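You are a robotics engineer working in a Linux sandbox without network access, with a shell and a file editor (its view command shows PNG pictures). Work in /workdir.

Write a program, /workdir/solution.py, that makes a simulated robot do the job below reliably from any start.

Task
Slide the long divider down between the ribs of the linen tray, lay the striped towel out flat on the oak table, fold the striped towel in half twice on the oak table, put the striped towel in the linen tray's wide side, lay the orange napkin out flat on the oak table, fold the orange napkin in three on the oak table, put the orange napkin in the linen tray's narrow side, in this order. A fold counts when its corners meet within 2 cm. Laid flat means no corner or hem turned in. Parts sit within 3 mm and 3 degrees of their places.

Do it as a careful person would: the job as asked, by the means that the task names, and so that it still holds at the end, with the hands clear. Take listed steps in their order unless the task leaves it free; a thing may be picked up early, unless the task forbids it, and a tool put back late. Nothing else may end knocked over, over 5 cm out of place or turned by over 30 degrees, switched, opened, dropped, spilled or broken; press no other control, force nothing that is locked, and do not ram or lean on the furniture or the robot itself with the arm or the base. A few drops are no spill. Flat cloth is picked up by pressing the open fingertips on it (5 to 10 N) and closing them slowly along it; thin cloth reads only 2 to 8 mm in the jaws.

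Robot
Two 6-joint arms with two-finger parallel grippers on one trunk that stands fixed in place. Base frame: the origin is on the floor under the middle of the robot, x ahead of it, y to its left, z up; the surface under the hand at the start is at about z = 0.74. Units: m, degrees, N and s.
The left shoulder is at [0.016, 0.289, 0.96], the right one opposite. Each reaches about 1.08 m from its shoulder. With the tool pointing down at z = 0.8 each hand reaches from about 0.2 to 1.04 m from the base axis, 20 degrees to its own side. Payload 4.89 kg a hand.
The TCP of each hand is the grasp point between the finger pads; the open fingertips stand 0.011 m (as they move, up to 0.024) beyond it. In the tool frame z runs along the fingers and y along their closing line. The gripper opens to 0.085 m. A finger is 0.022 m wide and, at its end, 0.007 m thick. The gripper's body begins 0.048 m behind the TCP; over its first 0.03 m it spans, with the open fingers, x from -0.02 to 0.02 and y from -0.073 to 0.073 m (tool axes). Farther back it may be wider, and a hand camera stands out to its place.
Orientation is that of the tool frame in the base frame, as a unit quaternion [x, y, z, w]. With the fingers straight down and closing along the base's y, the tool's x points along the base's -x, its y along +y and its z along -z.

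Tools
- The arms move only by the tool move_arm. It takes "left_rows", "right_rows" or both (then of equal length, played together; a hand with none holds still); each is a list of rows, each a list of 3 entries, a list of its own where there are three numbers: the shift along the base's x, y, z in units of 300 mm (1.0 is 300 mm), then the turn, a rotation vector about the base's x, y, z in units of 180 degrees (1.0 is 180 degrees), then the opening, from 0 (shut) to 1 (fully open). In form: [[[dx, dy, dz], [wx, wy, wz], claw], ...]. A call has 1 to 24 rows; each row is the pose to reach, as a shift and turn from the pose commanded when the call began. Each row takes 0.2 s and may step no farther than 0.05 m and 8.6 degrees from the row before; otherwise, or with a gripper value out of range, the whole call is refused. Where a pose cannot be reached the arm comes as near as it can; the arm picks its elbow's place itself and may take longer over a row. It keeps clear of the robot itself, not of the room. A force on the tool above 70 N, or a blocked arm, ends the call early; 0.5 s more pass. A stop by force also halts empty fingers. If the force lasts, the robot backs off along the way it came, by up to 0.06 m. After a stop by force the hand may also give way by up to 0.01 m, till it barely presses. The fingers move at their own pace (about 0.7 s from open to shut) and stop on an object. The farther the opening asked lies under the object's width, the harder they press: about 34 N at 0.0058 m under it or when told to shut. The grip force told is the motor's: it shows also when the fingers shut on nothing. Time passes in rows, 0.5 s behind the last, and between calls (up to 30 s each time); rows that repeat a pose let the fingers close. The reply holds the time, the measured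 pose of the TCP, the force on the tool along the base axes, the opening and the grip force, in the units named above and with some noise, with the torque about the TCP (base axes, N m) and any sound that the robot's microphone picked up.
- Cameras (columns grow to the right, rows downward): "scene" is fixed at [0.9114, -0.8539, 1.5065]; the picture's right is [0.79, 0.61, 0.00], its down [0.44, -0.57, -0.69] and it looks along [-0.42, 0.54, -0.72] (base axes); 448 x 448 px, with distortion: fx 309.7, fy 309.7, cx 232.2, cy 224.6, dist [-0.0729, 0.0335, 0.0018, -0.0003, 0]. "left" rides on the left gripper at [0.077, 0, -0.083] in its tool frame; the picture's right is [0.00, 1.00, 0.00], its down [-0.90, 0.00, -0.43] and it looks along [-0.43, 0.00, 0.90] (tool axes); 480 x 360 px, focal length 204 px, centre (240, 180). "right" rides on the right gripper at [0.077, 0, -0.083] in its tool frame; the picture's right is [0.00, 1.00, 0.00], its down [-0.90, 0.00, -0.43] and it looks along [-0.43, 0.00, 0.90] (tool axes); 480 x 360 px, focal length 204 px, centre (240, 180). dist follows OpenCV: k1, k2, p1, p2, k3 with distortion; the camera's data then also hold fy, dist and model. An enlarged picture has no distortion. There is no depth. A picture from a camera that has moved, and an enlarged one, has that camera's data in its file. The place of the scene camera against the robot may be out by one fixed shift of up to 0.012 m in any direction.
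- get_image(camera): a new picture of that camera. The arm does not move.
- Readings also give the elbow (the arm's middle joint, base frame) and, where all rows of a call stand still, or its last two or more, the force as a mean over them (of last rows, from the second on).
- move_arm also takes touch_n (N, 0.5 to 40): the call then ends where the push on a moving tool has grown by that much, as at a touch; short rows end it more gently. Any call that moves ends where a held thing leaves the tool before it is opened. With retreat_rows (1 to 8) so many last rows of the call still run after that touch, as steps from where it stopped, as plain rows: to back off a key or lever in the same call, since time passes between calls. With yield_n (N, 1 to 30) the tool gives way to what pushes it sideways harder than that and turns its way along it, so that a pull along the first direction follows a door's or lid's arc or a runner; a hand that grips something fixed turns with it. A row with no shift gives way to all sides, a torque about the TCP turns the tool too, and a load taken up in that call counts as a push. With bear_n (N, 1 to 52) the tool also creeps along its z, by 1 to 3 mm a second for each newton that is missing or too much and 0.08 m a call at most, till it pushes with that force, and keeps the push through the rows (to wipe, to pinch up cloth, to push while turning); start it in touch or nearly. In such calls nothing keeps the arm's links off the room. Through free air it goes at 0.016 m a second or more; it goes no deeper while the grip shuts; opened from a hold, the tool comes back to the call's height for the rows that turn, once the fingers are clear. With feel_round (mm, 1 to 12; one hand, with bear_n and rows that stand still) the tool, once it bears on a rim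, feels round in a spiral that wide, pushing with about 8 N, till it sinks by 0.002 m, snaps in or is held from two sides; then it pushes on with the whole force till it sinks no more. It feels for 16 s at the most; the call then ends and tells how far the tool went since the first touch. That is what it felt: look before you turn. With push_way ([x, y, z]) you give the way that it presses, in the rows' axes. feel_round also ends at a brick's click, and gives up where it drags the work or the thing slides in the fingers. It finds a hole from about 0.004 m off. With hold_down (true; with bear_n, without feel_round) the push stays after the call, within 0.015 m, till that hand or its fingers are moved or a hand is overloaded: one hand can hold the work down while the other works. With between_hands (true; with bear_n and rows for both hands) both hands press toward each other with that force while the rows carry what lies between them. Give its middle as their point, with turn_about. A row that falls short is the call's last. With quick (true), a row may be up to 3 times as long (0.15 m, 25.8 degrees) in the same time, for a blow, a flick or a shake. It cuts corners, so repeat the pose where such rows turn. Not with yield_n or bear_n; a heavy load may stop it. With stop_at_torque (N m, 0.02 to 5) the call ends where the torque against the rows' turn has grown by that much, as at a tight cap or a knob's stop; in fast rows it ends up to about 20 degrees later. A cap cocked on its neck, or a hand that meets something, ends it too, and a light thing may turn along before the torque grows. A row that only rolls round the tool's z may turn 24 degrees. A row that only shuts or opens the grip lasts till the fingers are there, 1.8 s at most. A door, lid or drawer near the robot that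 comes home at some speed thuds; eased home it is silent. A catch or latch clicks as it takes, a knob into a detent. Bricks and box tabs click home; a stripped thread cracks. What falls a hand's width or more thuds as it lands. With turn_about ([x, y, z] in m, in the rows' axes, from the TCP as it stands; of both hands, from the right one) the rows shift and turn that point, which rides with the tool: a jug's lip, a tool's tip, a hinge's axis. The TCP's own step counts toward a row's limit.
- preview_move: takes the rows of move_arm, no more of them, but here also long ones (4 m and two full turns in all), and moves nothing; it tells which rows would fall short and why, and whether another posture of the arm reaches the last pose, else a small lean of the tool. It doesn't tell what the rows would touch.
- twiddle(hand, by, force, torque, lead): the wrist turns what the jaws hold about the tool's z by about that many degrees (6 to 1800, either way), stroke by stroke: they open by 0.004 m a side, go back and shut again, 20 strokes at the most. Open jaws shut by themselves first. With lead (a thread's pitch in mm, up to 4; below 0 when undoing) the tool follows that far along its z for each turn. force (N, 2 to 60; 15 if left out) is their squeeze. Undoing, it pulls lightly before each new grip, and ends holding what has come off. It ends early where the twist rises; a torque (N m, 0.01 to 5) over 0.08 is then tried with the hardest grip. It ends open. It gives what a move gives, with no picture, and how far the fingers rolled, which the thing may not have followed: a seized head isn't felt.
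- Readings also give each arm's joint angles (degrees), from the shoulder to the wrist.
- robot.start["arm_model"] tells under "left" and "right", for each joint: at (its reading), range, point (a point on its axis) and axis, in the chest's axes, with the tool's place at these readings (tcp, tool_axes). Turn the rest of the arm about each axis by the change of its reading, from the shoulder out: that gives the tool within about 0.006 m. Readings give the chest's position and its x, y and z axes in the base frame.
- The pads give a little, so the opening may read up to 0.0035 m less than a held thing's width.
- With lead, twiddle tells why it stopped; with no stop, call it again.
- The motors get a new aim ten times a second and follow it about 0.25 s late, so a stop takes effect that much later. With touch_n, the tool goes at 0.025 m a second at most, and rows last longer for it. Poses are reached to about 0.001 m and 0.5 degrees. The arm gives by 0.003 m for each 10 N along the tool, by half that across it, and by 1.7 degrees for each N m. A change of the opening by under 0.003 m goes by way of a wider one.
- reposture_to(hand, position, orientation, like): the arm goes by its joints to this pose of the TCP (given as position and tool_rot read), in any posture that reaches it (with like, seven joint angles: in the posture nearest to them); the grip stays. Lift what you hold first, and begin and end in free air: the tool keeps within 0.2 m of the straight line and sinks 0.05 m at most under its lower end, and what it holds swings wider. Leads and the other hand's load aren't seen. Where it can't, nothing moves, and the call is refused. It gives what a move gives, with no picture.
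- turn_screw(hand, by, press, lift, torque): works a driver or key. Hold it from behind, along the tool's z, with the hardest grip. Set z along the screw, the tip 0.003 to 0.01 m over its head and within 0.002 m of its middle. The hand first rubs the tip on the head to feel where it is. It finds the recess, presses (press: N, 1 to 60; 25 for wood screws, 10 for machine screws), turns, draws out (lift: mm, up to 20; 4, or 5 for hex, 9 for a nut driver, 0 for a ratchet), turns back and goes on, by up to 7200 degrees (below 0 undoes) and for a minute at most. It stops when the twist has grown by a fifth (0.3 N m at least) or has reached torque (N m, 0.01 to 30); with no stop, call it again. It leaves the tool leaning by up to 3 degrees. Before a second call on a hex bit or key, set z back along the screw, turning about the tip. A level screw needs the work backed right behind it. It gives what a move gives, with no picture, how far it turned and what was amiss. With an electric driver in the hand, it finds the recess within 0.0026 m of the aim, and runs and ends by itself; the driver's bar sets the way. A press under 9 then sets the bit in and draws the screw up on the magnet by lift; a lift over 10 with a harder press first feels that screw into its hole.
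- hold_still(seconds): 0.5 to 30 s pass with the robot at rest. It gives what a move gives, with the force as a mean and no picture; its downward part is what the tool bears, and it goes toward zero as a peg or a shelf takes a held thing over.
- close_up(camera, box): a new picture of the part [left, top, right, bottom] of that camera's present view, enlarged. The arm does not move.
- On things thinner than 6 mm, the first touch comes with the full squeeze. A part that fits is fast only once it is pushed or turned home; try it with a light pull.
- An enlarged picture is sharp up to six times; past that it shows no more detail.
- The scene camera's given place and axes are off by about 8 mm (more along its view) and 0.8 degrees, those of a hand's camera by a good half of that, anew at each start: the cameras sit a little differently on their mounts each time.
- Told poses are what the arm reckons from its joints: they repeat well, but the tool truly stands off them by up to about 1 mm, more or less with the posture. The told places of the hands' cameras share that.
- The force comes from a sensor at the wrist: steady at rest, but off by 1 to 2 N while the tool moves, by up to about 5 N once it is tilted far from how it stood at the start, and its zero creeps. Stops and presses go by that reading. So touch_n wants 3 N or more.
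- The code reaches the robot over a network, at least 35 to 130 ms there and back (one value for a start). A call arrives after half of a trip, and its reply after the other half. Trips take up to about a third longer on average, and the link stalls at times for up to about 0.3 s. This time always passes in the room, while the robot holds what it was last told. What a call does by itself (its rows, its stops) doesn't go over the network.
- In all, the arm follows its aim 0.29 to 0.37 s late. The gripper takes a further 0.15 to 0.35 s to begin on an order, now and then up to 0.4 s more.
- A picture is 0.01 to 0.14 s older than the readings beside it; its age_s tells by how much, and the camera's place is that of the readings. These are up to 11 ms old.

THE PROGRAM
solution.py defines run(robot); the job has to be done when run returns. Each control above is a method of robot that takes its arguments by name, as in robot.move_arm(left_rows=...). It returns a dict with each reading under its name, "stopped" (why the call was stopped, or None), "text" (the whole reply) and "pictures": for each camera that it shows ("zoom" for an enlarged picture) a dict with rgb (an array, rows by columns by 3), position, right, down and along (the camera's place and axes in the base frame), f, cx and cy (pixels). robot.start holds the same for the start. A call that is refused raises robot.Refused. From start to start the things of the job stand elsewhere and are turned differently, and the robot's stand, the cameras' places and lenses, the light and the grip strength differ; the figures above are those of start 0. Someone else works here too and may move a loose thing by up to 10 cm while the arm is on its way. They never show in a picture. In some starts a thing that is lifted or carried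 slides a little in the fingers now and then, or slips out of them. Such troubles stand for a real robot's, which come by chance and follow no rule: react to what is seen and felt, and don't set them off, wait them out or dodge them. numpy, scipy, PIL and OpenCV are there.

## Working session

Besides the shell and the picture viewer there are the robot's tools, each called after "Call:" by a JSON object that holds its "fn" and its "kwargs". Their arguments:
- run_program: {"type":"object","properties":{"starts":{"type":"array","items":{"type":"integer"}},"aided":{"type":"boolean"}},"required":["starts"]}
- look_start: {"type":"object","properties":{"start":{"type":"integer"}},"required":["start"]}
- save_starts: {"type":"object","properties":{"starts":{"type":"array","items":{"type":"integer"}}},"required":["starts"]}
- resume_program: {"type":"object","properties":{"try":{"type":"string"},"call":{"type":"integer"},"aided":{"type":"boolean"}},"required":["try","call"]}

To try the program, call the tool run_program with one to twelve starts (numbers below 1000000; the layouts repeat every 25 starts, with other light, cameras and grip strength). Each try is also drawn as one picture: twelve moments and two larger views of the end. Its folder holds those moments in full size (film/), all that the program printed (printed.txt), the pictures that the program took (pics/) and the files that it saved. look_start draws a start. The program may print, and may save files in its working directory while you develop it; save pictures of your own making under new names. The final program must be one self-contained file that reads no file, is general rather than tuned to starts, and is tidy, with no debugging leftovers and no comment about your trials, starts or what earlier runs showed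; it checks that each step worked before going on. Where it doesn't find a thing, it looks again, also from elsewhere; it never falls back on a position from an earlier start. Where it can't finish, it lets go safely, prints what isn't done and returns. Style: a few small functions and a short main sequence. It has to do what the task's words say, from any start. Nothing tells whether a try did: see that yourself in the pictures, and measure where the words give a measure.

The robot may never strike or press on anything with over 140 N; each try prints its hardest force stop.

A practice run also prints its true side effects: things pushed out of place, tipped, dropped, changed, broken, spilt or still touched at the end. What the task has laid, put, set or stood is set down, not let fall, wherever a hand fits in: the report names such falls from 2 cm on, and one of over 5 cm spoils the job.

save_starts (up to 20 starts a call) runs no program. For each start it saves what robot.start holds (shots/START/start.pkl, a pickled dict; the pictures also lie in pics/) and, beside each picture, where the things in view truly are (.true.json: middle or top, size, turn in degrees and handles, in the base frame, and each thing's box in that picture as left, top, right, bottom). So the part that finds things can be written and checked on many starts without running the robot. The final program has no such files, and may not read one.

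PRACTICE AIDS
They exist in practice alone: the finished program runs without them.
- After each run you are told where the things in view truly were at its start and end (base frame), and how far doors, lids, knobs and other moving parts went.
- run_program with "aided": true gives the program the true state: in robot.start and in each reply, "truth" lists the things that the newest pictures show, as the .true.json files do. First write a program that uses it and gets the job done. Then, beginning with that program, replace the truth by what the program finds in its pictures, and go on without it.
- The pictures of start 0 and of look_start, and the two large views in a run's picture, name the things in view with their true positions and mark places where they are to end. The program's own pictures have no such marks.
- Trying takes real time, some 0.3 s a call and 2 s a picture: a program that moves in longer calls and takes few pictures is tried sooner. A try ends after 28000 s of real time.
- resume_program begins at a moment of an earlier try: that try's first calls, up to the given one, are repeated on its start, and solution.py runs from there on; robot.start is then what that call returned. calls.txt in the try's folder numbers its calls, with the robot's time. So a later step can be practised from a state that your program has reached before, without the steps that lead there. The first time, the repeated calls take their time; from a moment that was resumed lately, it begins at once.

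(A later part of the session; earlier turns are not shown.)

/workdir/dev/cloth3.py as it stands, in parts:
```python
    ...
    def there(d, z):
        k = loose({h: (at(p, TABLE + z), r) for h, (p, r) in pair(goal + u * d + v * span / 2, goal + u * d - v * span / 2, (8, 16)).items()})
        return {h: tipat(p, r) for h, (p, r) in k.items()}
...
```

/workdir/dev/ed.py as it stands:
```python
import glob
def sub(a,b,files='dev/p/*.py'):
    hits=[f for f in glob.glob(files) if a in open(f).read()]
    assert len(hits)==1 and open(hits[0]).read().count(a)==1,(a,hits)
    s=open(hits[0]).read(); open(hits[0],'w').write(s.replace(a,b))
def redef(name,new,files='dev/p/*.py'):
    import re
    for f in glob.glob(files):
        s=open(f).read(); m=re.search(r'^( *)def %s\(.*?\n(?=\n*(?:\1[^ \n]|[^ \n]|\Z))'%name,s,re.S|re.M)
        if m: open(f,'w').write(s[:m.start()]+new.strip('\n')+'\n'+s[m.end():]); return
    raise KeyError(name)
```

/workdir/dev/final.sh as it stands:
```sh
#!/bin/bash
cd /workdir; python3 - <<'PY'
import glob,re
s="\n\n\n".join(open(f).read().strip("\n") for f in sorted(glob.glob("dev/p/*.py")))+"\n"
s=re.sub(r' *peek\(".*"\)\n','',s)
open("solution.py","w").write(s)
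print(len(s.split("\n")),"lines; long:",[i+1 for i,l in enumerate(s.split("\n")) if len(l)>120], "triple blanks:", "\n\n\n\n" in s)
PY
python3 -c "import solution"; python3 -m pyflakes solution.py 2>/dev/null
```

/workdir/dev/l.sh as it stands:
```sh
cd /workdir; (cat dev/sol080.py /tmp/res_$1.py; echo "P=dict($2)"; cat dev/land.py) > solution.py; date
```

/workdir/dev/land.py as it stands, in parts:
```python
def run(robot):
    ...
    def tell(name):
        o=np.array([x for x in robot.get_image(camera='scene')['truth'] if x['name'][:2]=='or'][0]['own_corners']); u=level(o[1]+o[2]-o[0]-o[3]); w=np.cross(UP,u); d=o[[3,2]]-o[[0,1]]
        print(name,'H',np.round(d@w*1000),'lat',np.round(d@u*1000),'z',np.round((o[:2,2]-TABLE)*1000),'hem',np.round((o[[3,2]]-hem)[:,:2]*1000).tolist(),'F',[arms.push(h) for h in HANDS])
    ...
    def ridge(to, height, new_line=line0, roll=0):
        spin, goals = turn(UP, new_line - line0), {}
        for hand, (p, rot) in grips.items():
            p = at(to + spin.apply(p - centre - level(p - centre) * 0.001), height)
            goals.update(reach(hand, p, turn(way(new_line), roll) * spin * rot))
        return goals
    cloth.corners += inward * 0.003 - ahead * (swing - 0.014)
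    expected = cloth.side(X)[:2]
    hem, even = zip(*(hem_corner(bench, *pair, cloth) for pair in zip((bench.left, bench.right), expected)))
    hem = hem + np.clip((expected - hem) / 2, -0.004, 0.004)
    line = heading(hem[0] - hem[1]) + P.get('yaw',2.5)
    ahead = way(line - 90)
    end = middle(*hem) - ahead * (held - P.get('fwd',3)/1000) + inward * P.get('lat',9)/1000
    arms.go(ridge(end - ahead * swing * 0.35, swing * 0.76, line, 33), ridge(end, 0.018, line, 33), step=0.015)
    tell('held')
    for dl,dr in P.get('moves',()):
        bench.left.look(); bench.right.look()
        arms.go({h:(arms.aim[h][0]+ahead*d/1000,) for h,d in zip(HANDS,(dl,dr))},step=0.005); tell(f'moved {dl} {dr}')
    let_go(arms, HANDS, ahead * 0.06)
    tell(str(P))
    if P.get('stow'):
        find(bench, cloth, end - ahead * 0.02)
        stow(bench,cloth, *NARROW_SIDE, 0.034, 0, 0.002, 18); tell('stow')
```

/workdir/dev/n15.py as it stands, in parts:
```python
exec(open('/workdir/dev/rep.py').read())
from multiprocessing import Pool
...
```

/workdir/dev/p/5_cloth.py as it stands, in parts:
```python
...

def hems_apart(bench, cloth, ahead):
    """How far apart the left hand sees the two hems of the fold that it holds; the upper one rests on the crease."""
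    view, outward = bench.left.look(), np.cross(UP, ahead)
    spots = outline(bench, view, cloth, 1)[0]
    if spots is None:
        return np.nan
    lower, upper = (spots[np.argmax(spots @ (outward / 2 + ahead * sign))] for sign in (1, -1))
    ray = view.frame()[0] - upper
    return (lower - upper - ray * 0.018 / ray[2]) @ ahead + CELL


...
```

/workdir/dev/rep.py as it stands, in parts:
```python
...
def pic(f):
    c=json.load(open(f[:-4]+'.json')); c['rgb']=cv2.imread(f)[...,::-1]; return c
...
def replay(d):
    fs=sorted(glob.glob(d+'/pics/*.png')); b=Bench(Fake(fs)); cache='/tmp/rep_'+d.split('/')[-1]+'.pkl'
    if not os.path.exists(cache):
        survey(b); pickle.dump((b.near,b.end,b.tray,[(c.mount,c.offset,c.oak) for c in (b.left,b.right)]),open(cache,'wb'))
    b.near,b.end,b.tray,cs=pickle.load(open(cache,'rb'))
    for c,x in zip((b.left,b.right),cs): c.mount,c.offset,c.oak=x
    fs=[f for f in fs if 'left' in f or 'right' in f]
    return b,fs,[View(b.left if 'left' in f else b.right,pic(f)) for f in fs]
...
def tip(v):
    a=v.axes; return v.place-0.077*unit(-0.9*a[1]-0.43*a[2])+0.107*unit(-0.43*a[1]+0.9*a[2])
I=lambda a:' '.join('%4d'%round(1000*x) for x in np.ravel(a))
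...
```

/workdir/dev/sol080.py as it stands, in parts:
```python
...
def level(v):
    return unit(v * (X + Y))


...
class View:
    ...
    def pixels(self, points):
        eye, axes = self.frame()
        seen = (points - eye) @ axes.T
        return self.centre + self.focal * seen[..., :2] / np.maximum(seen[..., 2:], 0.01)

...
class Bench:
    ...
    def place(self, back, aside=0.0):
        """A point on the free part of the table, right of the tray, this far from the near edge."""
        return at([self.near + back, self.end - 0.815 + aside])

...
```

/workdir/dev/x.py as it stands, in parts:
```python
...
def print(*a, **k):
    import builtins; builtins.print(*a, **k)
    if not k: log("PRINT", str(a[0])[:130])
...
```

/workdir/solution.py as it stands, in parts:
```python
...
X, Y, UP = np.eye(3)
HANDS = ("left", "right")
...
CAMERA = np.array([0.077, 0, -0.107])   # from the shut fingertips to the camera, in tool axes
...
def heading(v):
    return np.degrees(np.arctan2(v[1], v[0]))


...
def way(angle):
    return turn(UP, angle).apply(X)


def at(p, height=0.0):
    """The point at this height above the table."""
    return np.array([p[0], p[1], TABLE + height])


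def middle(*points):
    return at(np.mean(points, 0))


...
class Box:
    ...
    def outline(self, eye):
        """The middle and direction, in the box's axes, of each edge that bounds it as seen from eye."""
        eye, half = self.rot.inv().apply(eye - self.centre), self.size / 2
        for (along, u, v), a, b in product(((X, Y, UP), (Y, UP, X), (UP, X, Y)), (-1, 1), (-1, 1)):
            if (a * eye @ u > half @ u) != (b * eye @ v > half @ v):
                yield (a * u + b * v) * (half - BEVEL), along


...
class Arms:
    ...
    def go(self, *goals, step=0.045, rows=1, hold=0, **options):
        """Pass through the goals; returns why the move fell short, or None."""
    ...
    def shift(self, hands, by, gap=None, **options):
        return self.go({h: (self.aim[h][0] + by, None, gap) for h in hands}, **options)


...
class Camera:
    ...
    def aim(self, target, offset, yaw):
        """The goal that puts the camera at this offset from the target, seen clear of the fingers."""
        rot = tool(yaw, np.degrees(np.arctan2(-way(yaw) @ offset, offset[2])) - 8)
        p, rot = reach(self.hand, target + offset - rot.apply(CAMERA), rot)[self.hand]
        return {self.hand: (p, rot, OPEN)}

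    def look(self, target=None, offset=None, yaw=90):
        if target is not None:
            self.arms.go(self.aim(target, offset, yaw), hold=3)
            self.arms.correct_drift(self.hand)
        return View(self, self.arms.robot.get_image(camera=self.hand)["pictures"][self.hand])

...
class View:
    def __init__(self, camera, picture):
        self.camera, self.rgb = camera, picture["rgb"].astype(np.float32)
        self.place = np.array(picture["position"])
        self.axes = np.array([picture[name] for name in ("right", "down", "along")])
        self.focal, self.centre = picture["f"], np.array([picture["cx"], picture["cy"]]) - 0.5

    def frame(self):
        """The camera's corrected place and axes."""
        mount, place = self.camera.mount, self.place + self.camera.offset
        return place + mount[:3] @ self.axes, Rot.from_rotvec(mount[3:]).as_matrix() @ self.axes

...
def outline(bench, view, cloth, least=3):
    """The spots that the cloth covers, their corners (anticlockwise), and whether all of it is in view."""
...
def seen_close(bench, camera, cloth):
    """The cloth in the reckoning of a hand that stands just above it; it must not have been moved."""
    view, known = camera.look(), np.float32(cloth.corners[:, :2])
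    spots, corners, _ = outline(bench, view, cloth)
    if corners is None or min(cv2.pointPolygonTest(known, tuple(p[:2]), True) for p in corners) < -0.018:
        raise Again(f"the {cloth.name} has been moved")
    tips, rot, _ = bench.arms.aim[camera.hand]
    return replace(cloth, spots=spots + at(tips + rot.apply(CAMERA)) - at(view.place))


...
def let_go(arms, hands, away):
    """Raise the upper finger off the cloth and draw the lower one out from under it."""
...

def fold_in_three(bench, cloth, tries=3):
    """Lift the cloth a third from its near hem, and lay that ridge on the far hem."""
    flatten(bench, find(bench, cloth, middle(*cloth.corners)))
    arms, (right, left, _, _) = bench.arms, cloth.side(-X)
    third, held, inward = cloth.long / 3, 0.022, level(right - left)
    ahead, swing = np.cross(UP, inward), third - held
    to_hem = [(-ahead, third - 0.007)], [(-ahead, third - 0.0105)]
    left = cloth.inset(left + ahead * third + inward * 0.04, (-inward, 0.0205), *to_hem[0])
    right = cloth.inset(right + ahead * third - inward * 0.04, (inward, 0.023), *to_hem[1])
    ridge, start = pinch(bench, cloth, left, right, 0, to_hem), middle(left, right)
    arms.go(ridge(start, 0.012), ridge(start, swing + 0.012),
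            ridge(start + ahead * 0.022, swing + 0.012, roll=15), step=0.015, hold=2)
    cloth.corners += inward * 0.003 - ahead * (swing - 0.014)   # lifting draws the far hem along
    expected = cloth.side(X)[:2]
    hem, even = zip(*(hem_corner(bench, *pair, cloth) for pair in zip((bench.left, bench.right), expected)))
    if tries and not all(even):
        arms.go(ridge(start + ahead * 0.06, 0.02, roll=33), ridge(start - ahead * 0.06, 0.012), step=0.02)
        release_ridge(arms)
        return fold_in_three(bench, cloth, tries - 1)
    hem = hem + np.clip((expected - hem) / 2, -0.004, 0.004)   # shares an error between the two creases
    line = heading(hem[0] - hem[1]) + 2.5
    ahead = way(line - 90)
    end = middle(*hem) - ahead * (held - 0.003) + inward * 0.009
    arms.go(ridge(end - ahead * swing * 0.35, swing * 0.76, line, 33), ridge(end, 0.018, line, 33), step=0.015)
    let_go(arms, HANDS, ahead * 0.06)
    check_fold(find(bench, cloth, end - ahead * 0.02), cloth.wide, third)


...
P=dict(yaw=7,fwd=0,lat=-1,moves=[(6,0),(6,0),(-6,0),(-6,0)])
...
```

View /tmp/a.png

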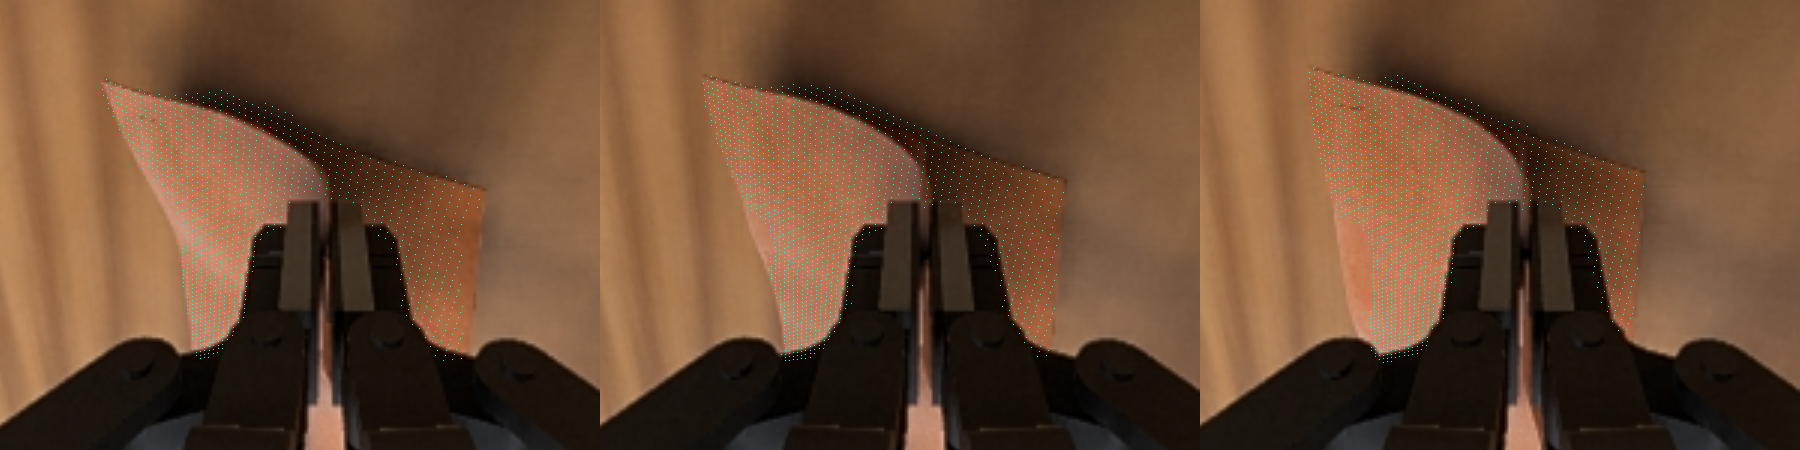

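```bash
cd /workdir; python3 - <<'E'
exec(open('dev/ed.py').read())
redef('hems_apart','''
def overshoot(bench, cloth, ahead):
    """How much too far the left hand has carried its end of a fold in three, going by the two corners there."""
    view, outward = bench.left.look(), np.cross(UP, ahead)
    spots = outline(bench, view, cloth, 1)[0]
    if spots is None:
        return 0.0
    lower, upper = (spots[np.argmax(spots @ (outward / 2 + ahead * sign))] for sign in (1, -1))
    ray = view.frame()[0] - upper
    upper = upper + ray * 0.018 / ray[2]   # it rests on the round of the crease
    return min((upper - lower) @ ahead + 0.084, (view.tips - lower) @ ahead + 0.025)
''')
sub('''    tips, rot, _ = bench.arms.aim[camera.hand]
    return replace(cloth, spots=spots + at(tips + rot.apply(CAMERA)) - at(view.place))
''','''    return replace(cloth, spots=spots + at(bench.arms.aim[camera.hand][0]) - at(view.tips))
''')
sub('''        self.place = np.array(picture["position"])
''','''        self.place = np.array(picture["position"])
        self.tips = self.place - camera.arms.aim[camera.hand][1].apply(CAMERA)
''')
sub('''    hem = hem + np.clip((expected - hem) / 2, -0.004, 0.004)   # shares an error between the two creases
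    line = heading(hem[0] - hem[1]) + 2.5
    ahead = way(line - 90)
    end = middle(*hem) - ahead * (held - 0.003) + inward * 0.009
    arms.go(ridge(end - ahead * swing * 0.35, swing * 0.76, line, 33), ridge(end, 0.018, line, 33), step=0.015)
    let_go(arms, HANDS, ahead * 0.06)
''','''    hem = hem + np.clip((expected - hem) / 2, -0.004, 0.004)   # shares an error between the two creases
    end = start + ahead * ((middle(*hem) - start) @ ahead - held + 0.003) + inward * 0.017
    lay_ridge(bench, cloth, ridge, end, heading(hem[0] - hem[1]) + 2.5)
''')
sub('''def fold_in_three(''','''def lay_ridge(bench, cloth, ridge, end, line):
    """Bring the ridge down on the far hem, ease its left end back until the corners there meet, and let go."""
    arms, ahead = bench.arms, way(line - 90)
    arms.go(ridge(end - ahead * 0.0245, 0.053, line, 33), ridge(end, 0.018, line, 33), step=0.015)
    for _ in range(3):
        too_far = overshoot(bench, cloth, ahead)
        if not 0.002 < too_far < 0.024:
            break
        arms.shift(["left"], -ahead * min(too_far, 0.006), rows=2)
    let_go(arms, HANDS, ahead * 0.06)


def fold_in_three(''')
s=open('dev/land.py').read()
a=s.index("    line = heading(hem[0]"); b=s.index("    tell(str(P))")
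s=s[:a]+'''    start=centre
    end = start + ahead * ((middle(*hem) - start) @ ahead - held + 0.003) + inward * P.get('lat',17)/1000
    real=overshoot
    def spy(*a):
        r=real(*a); tell(f'over {r:.4f}'); return r
    globals()['overshoot']=spy
    lay_ridge(bench, cloth, ridge, end, heading(hem[0] - hem[1]) + P.get('yaw',2.5))
'''+s[b:]
open('dev/land.py','w').write(s)
E
bash dev/final.sh; cp solution.py dev/sol086.py; sed -i 's/sol080/sol086/' dev/l.sh; bash dev/l.sh 89 "stow=1"
```

```text
1168 lines; long: [] triple blanks: False
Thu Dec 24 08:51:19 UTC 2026
```

Call:
{"fn": "resume_program", "kwargs": {"try": "081_start89", "call": 338, "aided": true}}

```text
start 89: the program ran to its end; ended at 673 s after 62 calls; force stops 0; side effects: none; picture: runs/086_start89/film.png
truly, at the start (base frame, m): linen tray middle [0.704, 0.284, 0.762], turned -87.0 degrees; long divider middle [0.755, 0.558, 0.777], turned -4.0 degrees; striped towel middle [0.879, -0.327, 0.745], its own corners [[0.797, -0.188, 0.741], [0.8, -0.471, 0.741], [1.002, -0.462, 0.741], [0.966, -0.179, 0.741]], 48% lying open; oak table top [0.68, 0.12, 0.74], turned -90.0 degrees; linen tray's wide side top [0.7, 0.355, 0.745], turned -87.0 degrees; orange napkin middle [0.869, -0.046, 0.744], its own corners [[0.745, -0.105, 0.741], [1.001, -0.054, 0.741], [0.974, 0.072, 0.741], [0.726, -0.015, 0.741]], 52% lying open; linen tray's narrow side top [0.709, 0.183, 0.745], turned -87.0 degrees
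truly, at the end (base frame, m): linen tray middle [0.704, 0.284, 0.762], turned -87.0 degrees; long divider middle [0.705, 0.254, 0.77], turned 3.0 degrees; striped towel middle [0.687, 0.358, 0.749], its own corners [[0.576, 0.42, 0.752], [0.577, 0.419, 0.75], [0.571, 0.413, 0.747], [0.575, 0.416, 0.746]], 28% lying open; oak table top [0.68, 0.12, 0.74], turned -90.0 degrees; linen tray's wide side top [0.7, 0.355, 0.745], turned -87.0 degrees; orange napkin middle [0.717, 0.173, 0.749], its own corners [[0.574, 0.14, 0.762], [0.845, 0.126, 0.748], [0.853, 0.233, 0.746], [0.576, 0.208, 0.746]], 39% lying open; linen tray's narrow side top [0.709, 0.183, 0.745], turned -87.0 degrees; teal t-shirt middle [0.489, -0.659, 0.773], its own corners (two of the hem, then the upper outer ends) [[0.534, -0.653, 0.743], [0.493, -0.647, 0.741], [0.442, -0.587, 0.741], [0.508, -0.761, 0.741]], the middle of its top edge [0.435, -0.673, 0.747], 21% lying open; folded yellow t-shirt middle [0.765, -0.655, 0.771], turned -89.0 degrees; folded yellow t-shirt middle [0.775, -0.651, 0.75], turned -91.0 degrees
over 0.0082 H [72. 92.] lat [ 6. 10.] z [14. 20.] hem [[-9.0, -6.0], [21.0, -6.0]] F [0.2, 0.7]
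over 0.0040 H [72. 92.] lat [ 6. 10.] z [14. 20.] hem [[-9.0, -6.0], [21.0, -6.0]] F [-0.6, 0.6]
over -0.0019 H [72. 92.] lat [ 6. 10.] z [14. 20.] hem [[-9.0, -6.0], [21.0, -6.0]] F [-0.2, 0.1]
{'stow': 1} H [73. 95.] lat [6. 8.] z [14. 19.] hem [[-9.0, -6.0], [21.0, -5.0]] F [0.1, -0.6]
stow H [ 68. 107.] lat [ 3. 10.] z [22.  8.] hem [[-33.0, 174.0], [242.0, 471.0]] F [-0.3, -0.6]
```

```bash
cd /workdir; python3 - <<'E'
exec(open('dev/ed.py').read())
redef('overshoot','''
def shortfall(bench, cloth, ahead):
    """How much farther the left hand has to carry its end of a fold in three, going by the two corners there."""
    view, outward = bench.left.look(), np.cross(UP, ahead)
    spots = outline(bench, view, cloth, 1)[0]
    if spots is None:
        return 0.0
    lower, upper = (spots[np.argmax(spots @ (outward / 2 + ahead * sign))] for sign in (1, -1))
    ray = view.frame()[0] - upper
    behind = (view.tips - upper - ray * 0.018 / ray[2]) @ ahead   # that corner rests on the round of the crease
    return (lower - view.tips) @ ahead + np.clip(behind, 0.06, 0.069) - 0.085
''')
redef('lay_ridge','''
def lay_ridge(bench, cloth, ridge, end, line):
    """Bring the ridge down on the far hem, its left end last and by sight, and let go."""
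    arms, ahead = bench.arms, way(line - 90)
    arms.go(ridge(end - ahead * 0.0245, 0.053, line, 33), ridge(end, 0.018, line, 33), step=0.015)
    for _ in range(4):
        to_go = shortfall(bench, cloth, ahead)
        if to_go < 0.002:
            break
        arms.shift(["left"], ahead * min(to_go, 0.006), rows=2)
    let_go(arms, HANDS, ahead * 0.06)
''')
sub("- held + 0.003) + inward * 0.017","- held - 0.001) + inward * 0.017")
sub("heading(hem[0] - hem[1]) + 2.5)","heading(hem[0] - hem[1]) + 5)")
s=open('dev/land.py').read().replace('overshoot','shortfall').replace("- held + 0.003)","- held + P.get('fwd',-1)/1000)").replace("P.get('yaw',2.5)","P.get('yaw',5)")
open('dev/land.py','w').write(s)
E
bash dev/final.sh; cp solution.py dev/sol086.py; bash dev/l.sh 89 "stow=1"
```

```text
1168 lines; long: [] triple blanks: False
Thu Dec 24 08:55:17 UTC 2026
```

Call:
{"fn": "resume_program", "kwargs": {"try": "081_start89", "call": 338, "aided": true}}

```text
start 89: the program ran to its end; ended at 668 s after 56 calls; force stops 0; side effects: none; picture: runs/087_start89/film.png
truly, at the start (base frame, m): linen tray middle [0.704, 0.284, 0.762], turned -87.0 degrees; long divider middle [0.755, 0.558, 0.777], turned -4.0 degrees; striped towel middle [0.879, -0.327, 0.745], its own corners [[0.797, -0.188, 0.741], [0.8, -0.471, 0.741], [1.002, -0.462, 0.741], [0.966, -0.179, 0.741]], 48% lying open; oak table top [0.68, 0.12, 0.74], turned -90.0 degrees; linen tray's wide side top [0.7, 0.355, 0.745], turned -87.0 degrees; orange napkin middle [0.869, -0.046, 0.744], its own corners [[0.745, -0.105, 0.741], [1.001, -0.054, 0.741], [0.974, 0.072, 0.741], [0.726, -0.015, 0.741]], 52% lying open; linen tray's narrow side top [0.709, 0.183, 0.745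], turned -87.0 degrees
truly, at the end (base frame, m): linen tray middle [0.704, 0.284, 0.762], turned -87.0 degrees; long divider middle [0.705, 0.254, 0.77], turned 3.0 degrees; striped towel middle [0.687, 0.358, 0.749], its own corners [[0.576, 0.42, 0.752], [0.577, 0.419, 0.75], [0.571, 0.413, 0.747], [0.575, 0.416, 0.746]], 28% lying open; oak table top [0.68, 0.12, 0.74], turned -90.0 degrees; linen tray's wide side top [0.7, 0.355, 0.745], turned -87.0 degrees; orange napkin middle [0.719, 0.179, 0.748], its own corners [[0.58, 0.137, 0.768], [0.85, 0.149, 0.763], [0.858, 0.232, 0.747], [0.579, 0.218, 0.746]], 39% lying open; linen tray's narrow side top [0.709, 0.183, 0.745], turned -87.0 degrees; teal t-shirt middle [0.489, -0.659, 0.773], its own corners (two of the hem, then the upper outer ends) [[0.534, -0.653, 0.743], [0.493, -0.647, 0.741], [0.442, -0.587, 0.741], [0.508, -0.761, 0.741]], the middle of its top edge [0.435, -0.673, 0.747], 21% lying open; folded yellow t-shirt middle [0.765, -0.655, 0.771], turned -89.0 degrees; folded yellow t-shirt middle [0.775, -0.651, 0.75], turned -91.0 degrees
over 0.0027 H [84. 96.] lat [ 5. 11.] z [23. 19.] hem [[-10.0, -7.0], [25.0, -6.0]] F [0.1, 0.6]
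over -0.0012 H [82. 95.] lat [ 5. 11.] z [22. 19.] hem [[-10.0, -7.0], [25.0, -6.0]] F [-0.5, 0.2]
{'stow': 1} H [82. 95.] lat [ 5. 11.] z [21. 18.] hem [[-10.0, -7.0], [25.0, -6.0]] F [-0.5, -0.6]
stow H [81. 83.] lat [ 3. 12.] z [28. 23.] hem [[-30.0, 184.0], [247.0, 470.0]] F [-0.2, -0.6]
```

```bash
bash /workdir/dev/l.sh 89 "yaw=8,fwd=-7"
```

```text
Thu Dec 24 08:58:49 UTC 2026
```

Call:
{"fn": "resume_program", "kwargs": {"try": "081_start89", "call": 338, "aided": true}}

```text
start 89: the program ran to its end; ended at 588 s after 18 calls; force stops 0; side effects: none; picture: runs/088_start89/film.png
truly, at the start (base frame, m): linen tray middle [0.704, 0.284, 0.762], turned -87.0 degrees; long divider middle [0.755, 0.558, 0.777], turned -4.0 degrees; striped towel middle [0.879, -0.327, 0.745], its own corners [[0.797, -0.188, 0.741], [0.8, -0.471, 0.741], [1.002, -0.462, 0.741], [0.966, -0.179, 0.741]], 48% lying open; oak table top [0.68, 0.12, 0.74], turned -90.0 degrees; linen tray's wide side top [0.7, 0.355, 0.745], turned -87.0 degrees; orange napkin middle [0.869, -0.046, 0.744], its own corners [[0.745, -0.105, 0.741], [1.001, -0.054, 0.741], [0.974, 0.072, 0.741], [0.726, -0.015, 0.741]], 52% lying open; linen tray's narrow side top [0.709, 0.183, 0.745], turned -87.0 degrees
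truly, at the end (base frame, m): linen tray middle [0.704, 0.284, 0.762], turned -87.0 degrees; long divider middle [0.705, 0.254, 0.77], turned 3.0 degrees; striped towel middle [0.687, 0.358, 0.749], its own corners [[0.576, 0.42, 0.752], [0.577, 0.419, 0.75], [0.571, 0.413, 0.747], [0.575, 0.416, 0.746]], 28% lying open; oak table top [0.68, 0.12, 0.74], turned -90.0 degrees; linen tray's wide side top [0.7, 0.355, 0.745], turned -87.0 degrees; orange napkin middle [0.569, -0.113, 0.744], its own corners [[0.511, 0.022, 0.759], [0.538, -0.245, 0.752], [0.64, -0.243, 0.741], [0.598, 0.027, 0.741]], 38% lying open; linen tray's narrow side top [0.709, 0.183, 0.745], turned -87.0 degrees
over 0.0104 H [100. 101.] lat [ 9. 12.] z [14. 12.] hem [[-12.0, -8.0], [29.0, -5.0]] F [0.5, 0.3]
over 0.0076 H [ 94. 101.] lat [ 8. 12.] z [17. 13.] hem [[-12.0, -8.0], [29.0, -5.0]] F [-0.3, 0.2]
over 0.0026 H [ 88. 101.] lat [ 7. 10.] z [19. 15.] hem [[-11.0, -7.0], [29.0, -5.0]] F [-0.1, -0.4]
over 0.0009 H [86. 99.] lat [ 7. 11.] z [19. 16.] hem [[-11.0, -7.0], [29.0, -5.0]] F [-0.3, 0.2]
{'yaw': 8, 'fwd': -7} H [ 87. 101.] lat [ 6. 11.] z [19. 12.] hem [[-11.0, -7.0], [29.0, -5.0]] F [0.2, -0.7]
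```

```bash
cd /workdir; python3 - <<'E'
s=open('dev/land.py').read()
s=s.replace("    real=shortfall\n","""    real=shortfall; lg=let_go
    def lg2(*a):
        for f,l in P.get('moves',()):
            bench.right.look()
            arms.go({h:(arms.aim[h][0]+(ahead*f*(h=='right')+inward*l)/1000,) for h in HANDS},rows=2); tell(f'moved {f} {l}')
        lg(*a)
    globals()['let_go']=lg2
""")
open('dev/land.py','w').write(s)
E
bash dev/l.sh 89 "lat=19,moves=[(0,-4),(0,-4),(5,0),(0,-4)]"
```

```text
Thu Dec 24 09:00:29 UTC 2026
```

Call:
{"fn": "resume_program", "kwargs": {"try": "081_start89", "call": 338, "aided": true}}

```text
start 89: the program ran to its end; ended at 588 s after 21 calls; force stops 0; side effects: none; picture: runs/089_start89/film.png
truly, at the start (base frame, m): linen tray middle [0.704, 0.284, 0.762], turned -87.0 degrees; long divider middle [0.755, 0.558, 0.777], turned -4.0 degrees; striped towel middle [0.879, -0.327, 0.745], its own corners [[0.797, -0.188, 0.741], [0.8, -0.471, 0.741], [1.002, -0.462, 0.741], [0.966, -0.179, 0.741]], 48% lying open; oak table top [0.68, 0.12, 0.74], turned -90.0 degrees; linen tray's wide side top [0.7, 0.355, 0.745], turned -87.0 degrees; orange napkin middle [0.869, -0.046, 0.744], its own corners [[0.745, -0.105, 0.741], [1.001, -0.054, 0.741], [0.974, 0.072, 0.741], [0.726, -0.015, 0.741]], 52% lying open; linen tray's narrow side top [0.709, 0.183, 0.745], turned -87.0 degrees
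truly, at the end (base frame, m): linen tray middle [0.704, 0.284, 0.762], turned -87.0 degrees; long divider middle [0.705, 0.254, 0.77], turned 3.0 degrees; striped towel middle [0.687, 0.358, 0.749], its own corners [[0.576, 0.42, 0.752], [0.577, 0.419, 0.75], [0.571, 0.413, 0.747], [0.575, 0.416, 0.746]], 28% lying open; oak table top [0.68, 0.12, 0.74], turned -90.0 degrees; linen tray's wide side top [0.7, 0.355, 0.745], turned -87.0 degrees; orange napkin middle [0.57, -0.106, 0.743], its own corners [[0.511, 0.028, 0.76], [0.551, -0.237, 0.76], [0.634, -0.242, 0.741], [0.601, 0.031, 0.741]], 38% lying open; linen tray's narrow side top [0.709, 0.183, 0.745], turned -87.0 degrees
over 0.0011 H [82. 97.] lat [ 4. 11.] z [23. 18.] hem [[-11.0, -8.0], [25.0, -8.0]] F [0.2, 0.5]
moved 0 -4 H [85. 91.] lat [ 8. 13.] z [21. 21.] hem [[-11.0, -8.0], [25.0, -7.0]] F [-0.3, 0.0]
moved 0 -4 H [86. 89.] lat [ 8. 15.] z [21. 21.] hem [[-11.0, -4.0], [24.0, -5.0]] F [-0.3, -0.2]
moved 5 0 H [85. 88.] lat [ 7. 14.] z [21. 21.] hem [[-11.0, -4.0], [24.0, -5.0]] F [0.2, 0.4]
moved 0 -4 H [87. 82.] lat [10. 16.] z [21. 20.] hem [[-8.0, -3.0], [23.0, -4.0]] F [0.6, 0.1]
{'lat': 19, 'moves': [(0, -4), (0, -4), (5, 0), (0, -4)]} H [90. 82.] lat [ 9. 16.] z [20. 20.] hem [[-8.0, -3.0], [23.0, -4.0]] F [-0.3, -0.7]
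```

```bash
cd /workdir; cat > dev/n16.py <<'E'
exec(open('/workdir/dev/rep.py').read())
b,_,_=replay('runs/081_start89'); ims=[]
for r in sys.argv[1:]:
  for f in sorted(glob.glob(f'runs/{r}_start89/pics/*right.png')):
    v=View(b.right,pic(f))
    if v.place[2]>0.88: continue
    ahead=-level(v.axes[0]); sp=outline(b,v,nap,1)[0]; out=np.cross(ahead,UP)
    lower, upper = (sp[np.argmax(sp @ (out / 2 + ahead * sign))] for sign in (1, -1)); ray = v.frame()[0] - upper
    F,T=(lower-tip(v))@ahead,(tip(v)-upper-ray*0.018/ray[2])@ahead
    print(f,I([F,T,F+T]),len(sp))
    a=cv2.resize(np.uint8(v.rgb[...,::-1]),None,fx=3,fy=3)
    for p in v.pixels(sp+UP*.003): cv2.circle(a,tuple(np.int32(p*3+1).tolist()),0,(255,255,0))
    ims.append(a[350:800,450:1050])
cv2.imwrite('/tmp/a.png',np.hstack(ims[3:6]))
E
python3 dev/n16.py 085 089
```

```text
runs/085_start89/pics/390_right.png   25   56   82 1666
runs/085_start89/pics/394_right.png   25   56   82 1665
runs/085_start89/pics/398_right.png   25   55   80 1644
runs/085_start89/pics/402_right.png   25   55   80 1635
runs/089_start89/pics/390_right.png   36   55   91 1679
runs/089_start89/pics/393_right.png   35   54   89 1762
runs/089_start89/pics/396_right.png   33   54   87 1769
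runs/089_start89/pics/399_right.png   29   56   84 1753
```

View /tmp/a.png

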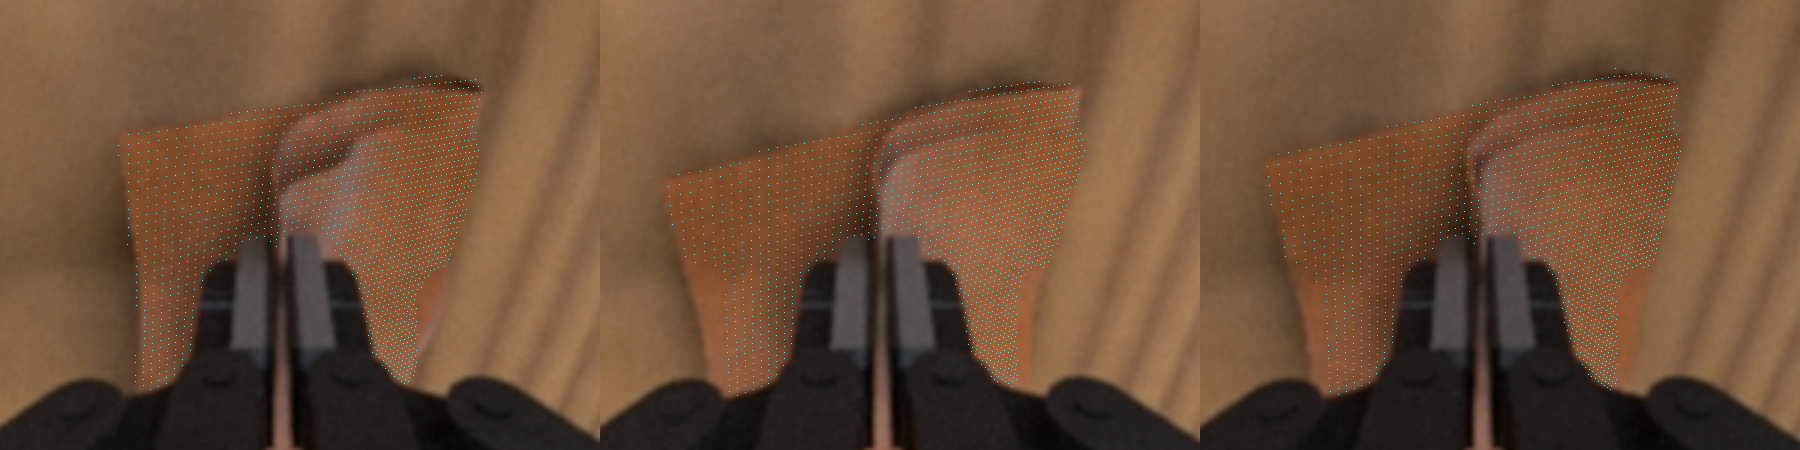

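```bash
cd /workdir; python3 - <<'E'
exec(open('dev/ed.py').read())
redef('shortfall','''
def hems_apart(bench, camera, cloth, ahead, outward):
    """How far apart a hand that holds a fold in three sees the lower and the upper corner at its end."""
    view = camera.look()
    spots = outline(bench, view, cloth, 1)[0]
    if spots is None:
        return 0.0
    lower, upper = (spots[np.argmax(spots @ (outward / 2 + ahead * sign))] for sign in (1, -1))
    ray = view.frame()[0] - upper
    behind = (view.tips - upper - ray * 0.018 / ray[2]) @ ahead   # that corner rests on the round of the crease
    return (lower - view.tips) @ ahead + np.clip(behind, 0.06, 0.069)
''')
redef('lay_ridge','''
def lay_ridge(bench, cloth, ridge, end, line):
    """Bring the ridge down a little short of the far hem, close the gaps at its ends by sight, and let go.

    The left gap closes as that hand goes on, the right one as both hands go to the left."""
    arms, ahead, leftward = bench.arms, way(line - 90), way(line)
    arms.go(ridge(end - ahead * 0.0245, 0.053, line, 33), ridge(end, 0.018, line, 33), step=0.015)
    for _ in range(4):
        left, right = np.clip([hems_apart(bench, bench.left, cloth, ahead, leftward) - 0.086,
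                               hems_apart(bench, bench.right, cloth, ahead, -leftward) - 0.093], 0, 0.005)
        if max(left, right) < 0.002:
            break
        arms.go({h: (arms.aim[h][0] + ahead * farther + leftward * right / 2,)
                 for h, farther in zip(HANDS, (left, 0))}, rows=2)
    let_go(arms, HANDS, ahead * 0.06)
''')
sub("- held - 0.001) + inward * 0.017","- held - 0.001) + inward * 0.0165")
s=open('dev/land.py').read().replace('shortfall','hems_apart')
open('dev/land.py','w').write(s)
E
bash dev/final.sh; cp solution.py dev/sol086.py; bash dev/l.sh 89 "lat=19,fwd=-2"
```

```text
1172 lines; long: [] triple blanks: False
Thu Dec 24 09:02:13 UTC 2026
```

Call:
{"fn": "resume_program", "kwargs": {"try": "081_start89", "call": 338, "aided": true}}

```text
start 89: the program ran to its end; ended at 590 s after 27 calls; force stops 0; side effects: none; picture: runs/090_start89/film.png
truly, at the start (base frame, m): linen tray middle [0.704, 0.284, 0.762], turned -87.0 degrees; long divider middle [0.755, 0.558, 0.777], turned -4.0 degrees; striped towel middle [0.879, -0.327, 0.745], its own corners [[0.797, -0.188, 0.741], [0.8, -0.471, 0.741], [1.002, -0.462, 0.741], [0.966, -0.179, 0.741]], 48% lying open; oak table top [0.68, 0.12, 0.74], turned -90.0 degrees; linen tray's wide side top [0.7, 0.355, 0.745], turned -87.0 degrees; orange napkin middle [0.869, -0.046, 0.744], its own corners [[0.745, -0.105, 0.741], [1.001, -0.054, 0.741], [0.974, 0.072, 0.741], [0.726, -0.015, 0.741]], 52% lying open; linen tray's narrow side top [0.709, 0.183, 0.745], turned -87.0 degrees
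truly, at the end (base frame, m): linen tray middle [0.704, 0.284, 0.762], turned -87.0 degrees; long divider middle [0.705, 0.254, 0.77], turned 3.0 degrees; striped towel middle [0.687, 0.358, 0.749], its own corners [[0.576, 0.42, 0.752], [0.577, 0.419, 0.75], [0.571, 0.413, 0.747], [0.575, 0.416, 0.746]], 28% lying open; oak table top [0.68, 0.12, 0.74], turned -90.0 degrees; linen tray's wide side top [0.7, 0.355, 0.745], turned -87.0 degrees; orange napkin middle [0.57, -0.109, 0.744], its own corners [[0.517, 0.027, 0.76], [0.541, -0.24, 0.759], [0.634, -0.243, 0.741], [0.6, 0.03, 0.741]], 38% lying open; linen tray's narrow side top [0.709, 0.183, 0.745], turned -87.0 degrees
over 0.0898 H [85. 98.] lat [ 3. 10.] z [24. 17.] hem [[-10.0, -8.0], [25.0, -7.0]] F [0.2, 0.5]
over 0.0971 H [85. 98.] lat [ 3. 10.] z [24. 17.] hem [[-10.0, -8.0], [25.0, -7.0]] F [0.2, 0.5]
over 0.0874 H [85. 94.] lat [ 6. 11.] z [22. 20.] hem [[-10.0, -8.0], [25.0, -7.0]] F [-0.6, -0.2]
over 0.0970 H [85. 94.] lat [ 6. 11.] z [22. 20.] hem [[-10.0, -8.0], [25.0, -7.0]] F [-0.6, -0.2]
over 0.0854 H [84. 93.] lat [ 6. 12.] z [20. 20.] hem [[-9.0, -6.0], [24.0, -7.0]] F [0.0, 0.0]
over 0.0971 H [84. 93.] lat [ 6. 12.] z [20. 20.] hem [[-9.0, -6.0], [24.0, -7.0]] F [0.0, 0.0]
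over 0.0857 H [84. 93.] lat [ 7. 14.] z [20. 21.] hem [[-9.0, -5.0], [24.0, -6.0]] F [0.0, 0.7]
over 0.0953 H [84. 93.] lat [ 7. 14.] z [20. 21.] hem [[-9.0, -5.0], [24.0, -6.0]] F [0.0, 0.7]
{'lat': 19, 'fwd': -2} H [83. 92.] lat [ 6. 13.] z [20. 19.] hem [[-9.0, -4.0], [23.0, -5.0]] F [-0.3, -0.5]
```

```bash
cd /workdir; python3 - <<'E'
exec(open('dev/ed.py').read())
sub("-leftward) - 0.093]","-leftward) - 0.094]")
E
bash dev/final.sh; cp solution.py dev/sol091.py
```

```text
1172 lines; long: [] triple blanks: False
```

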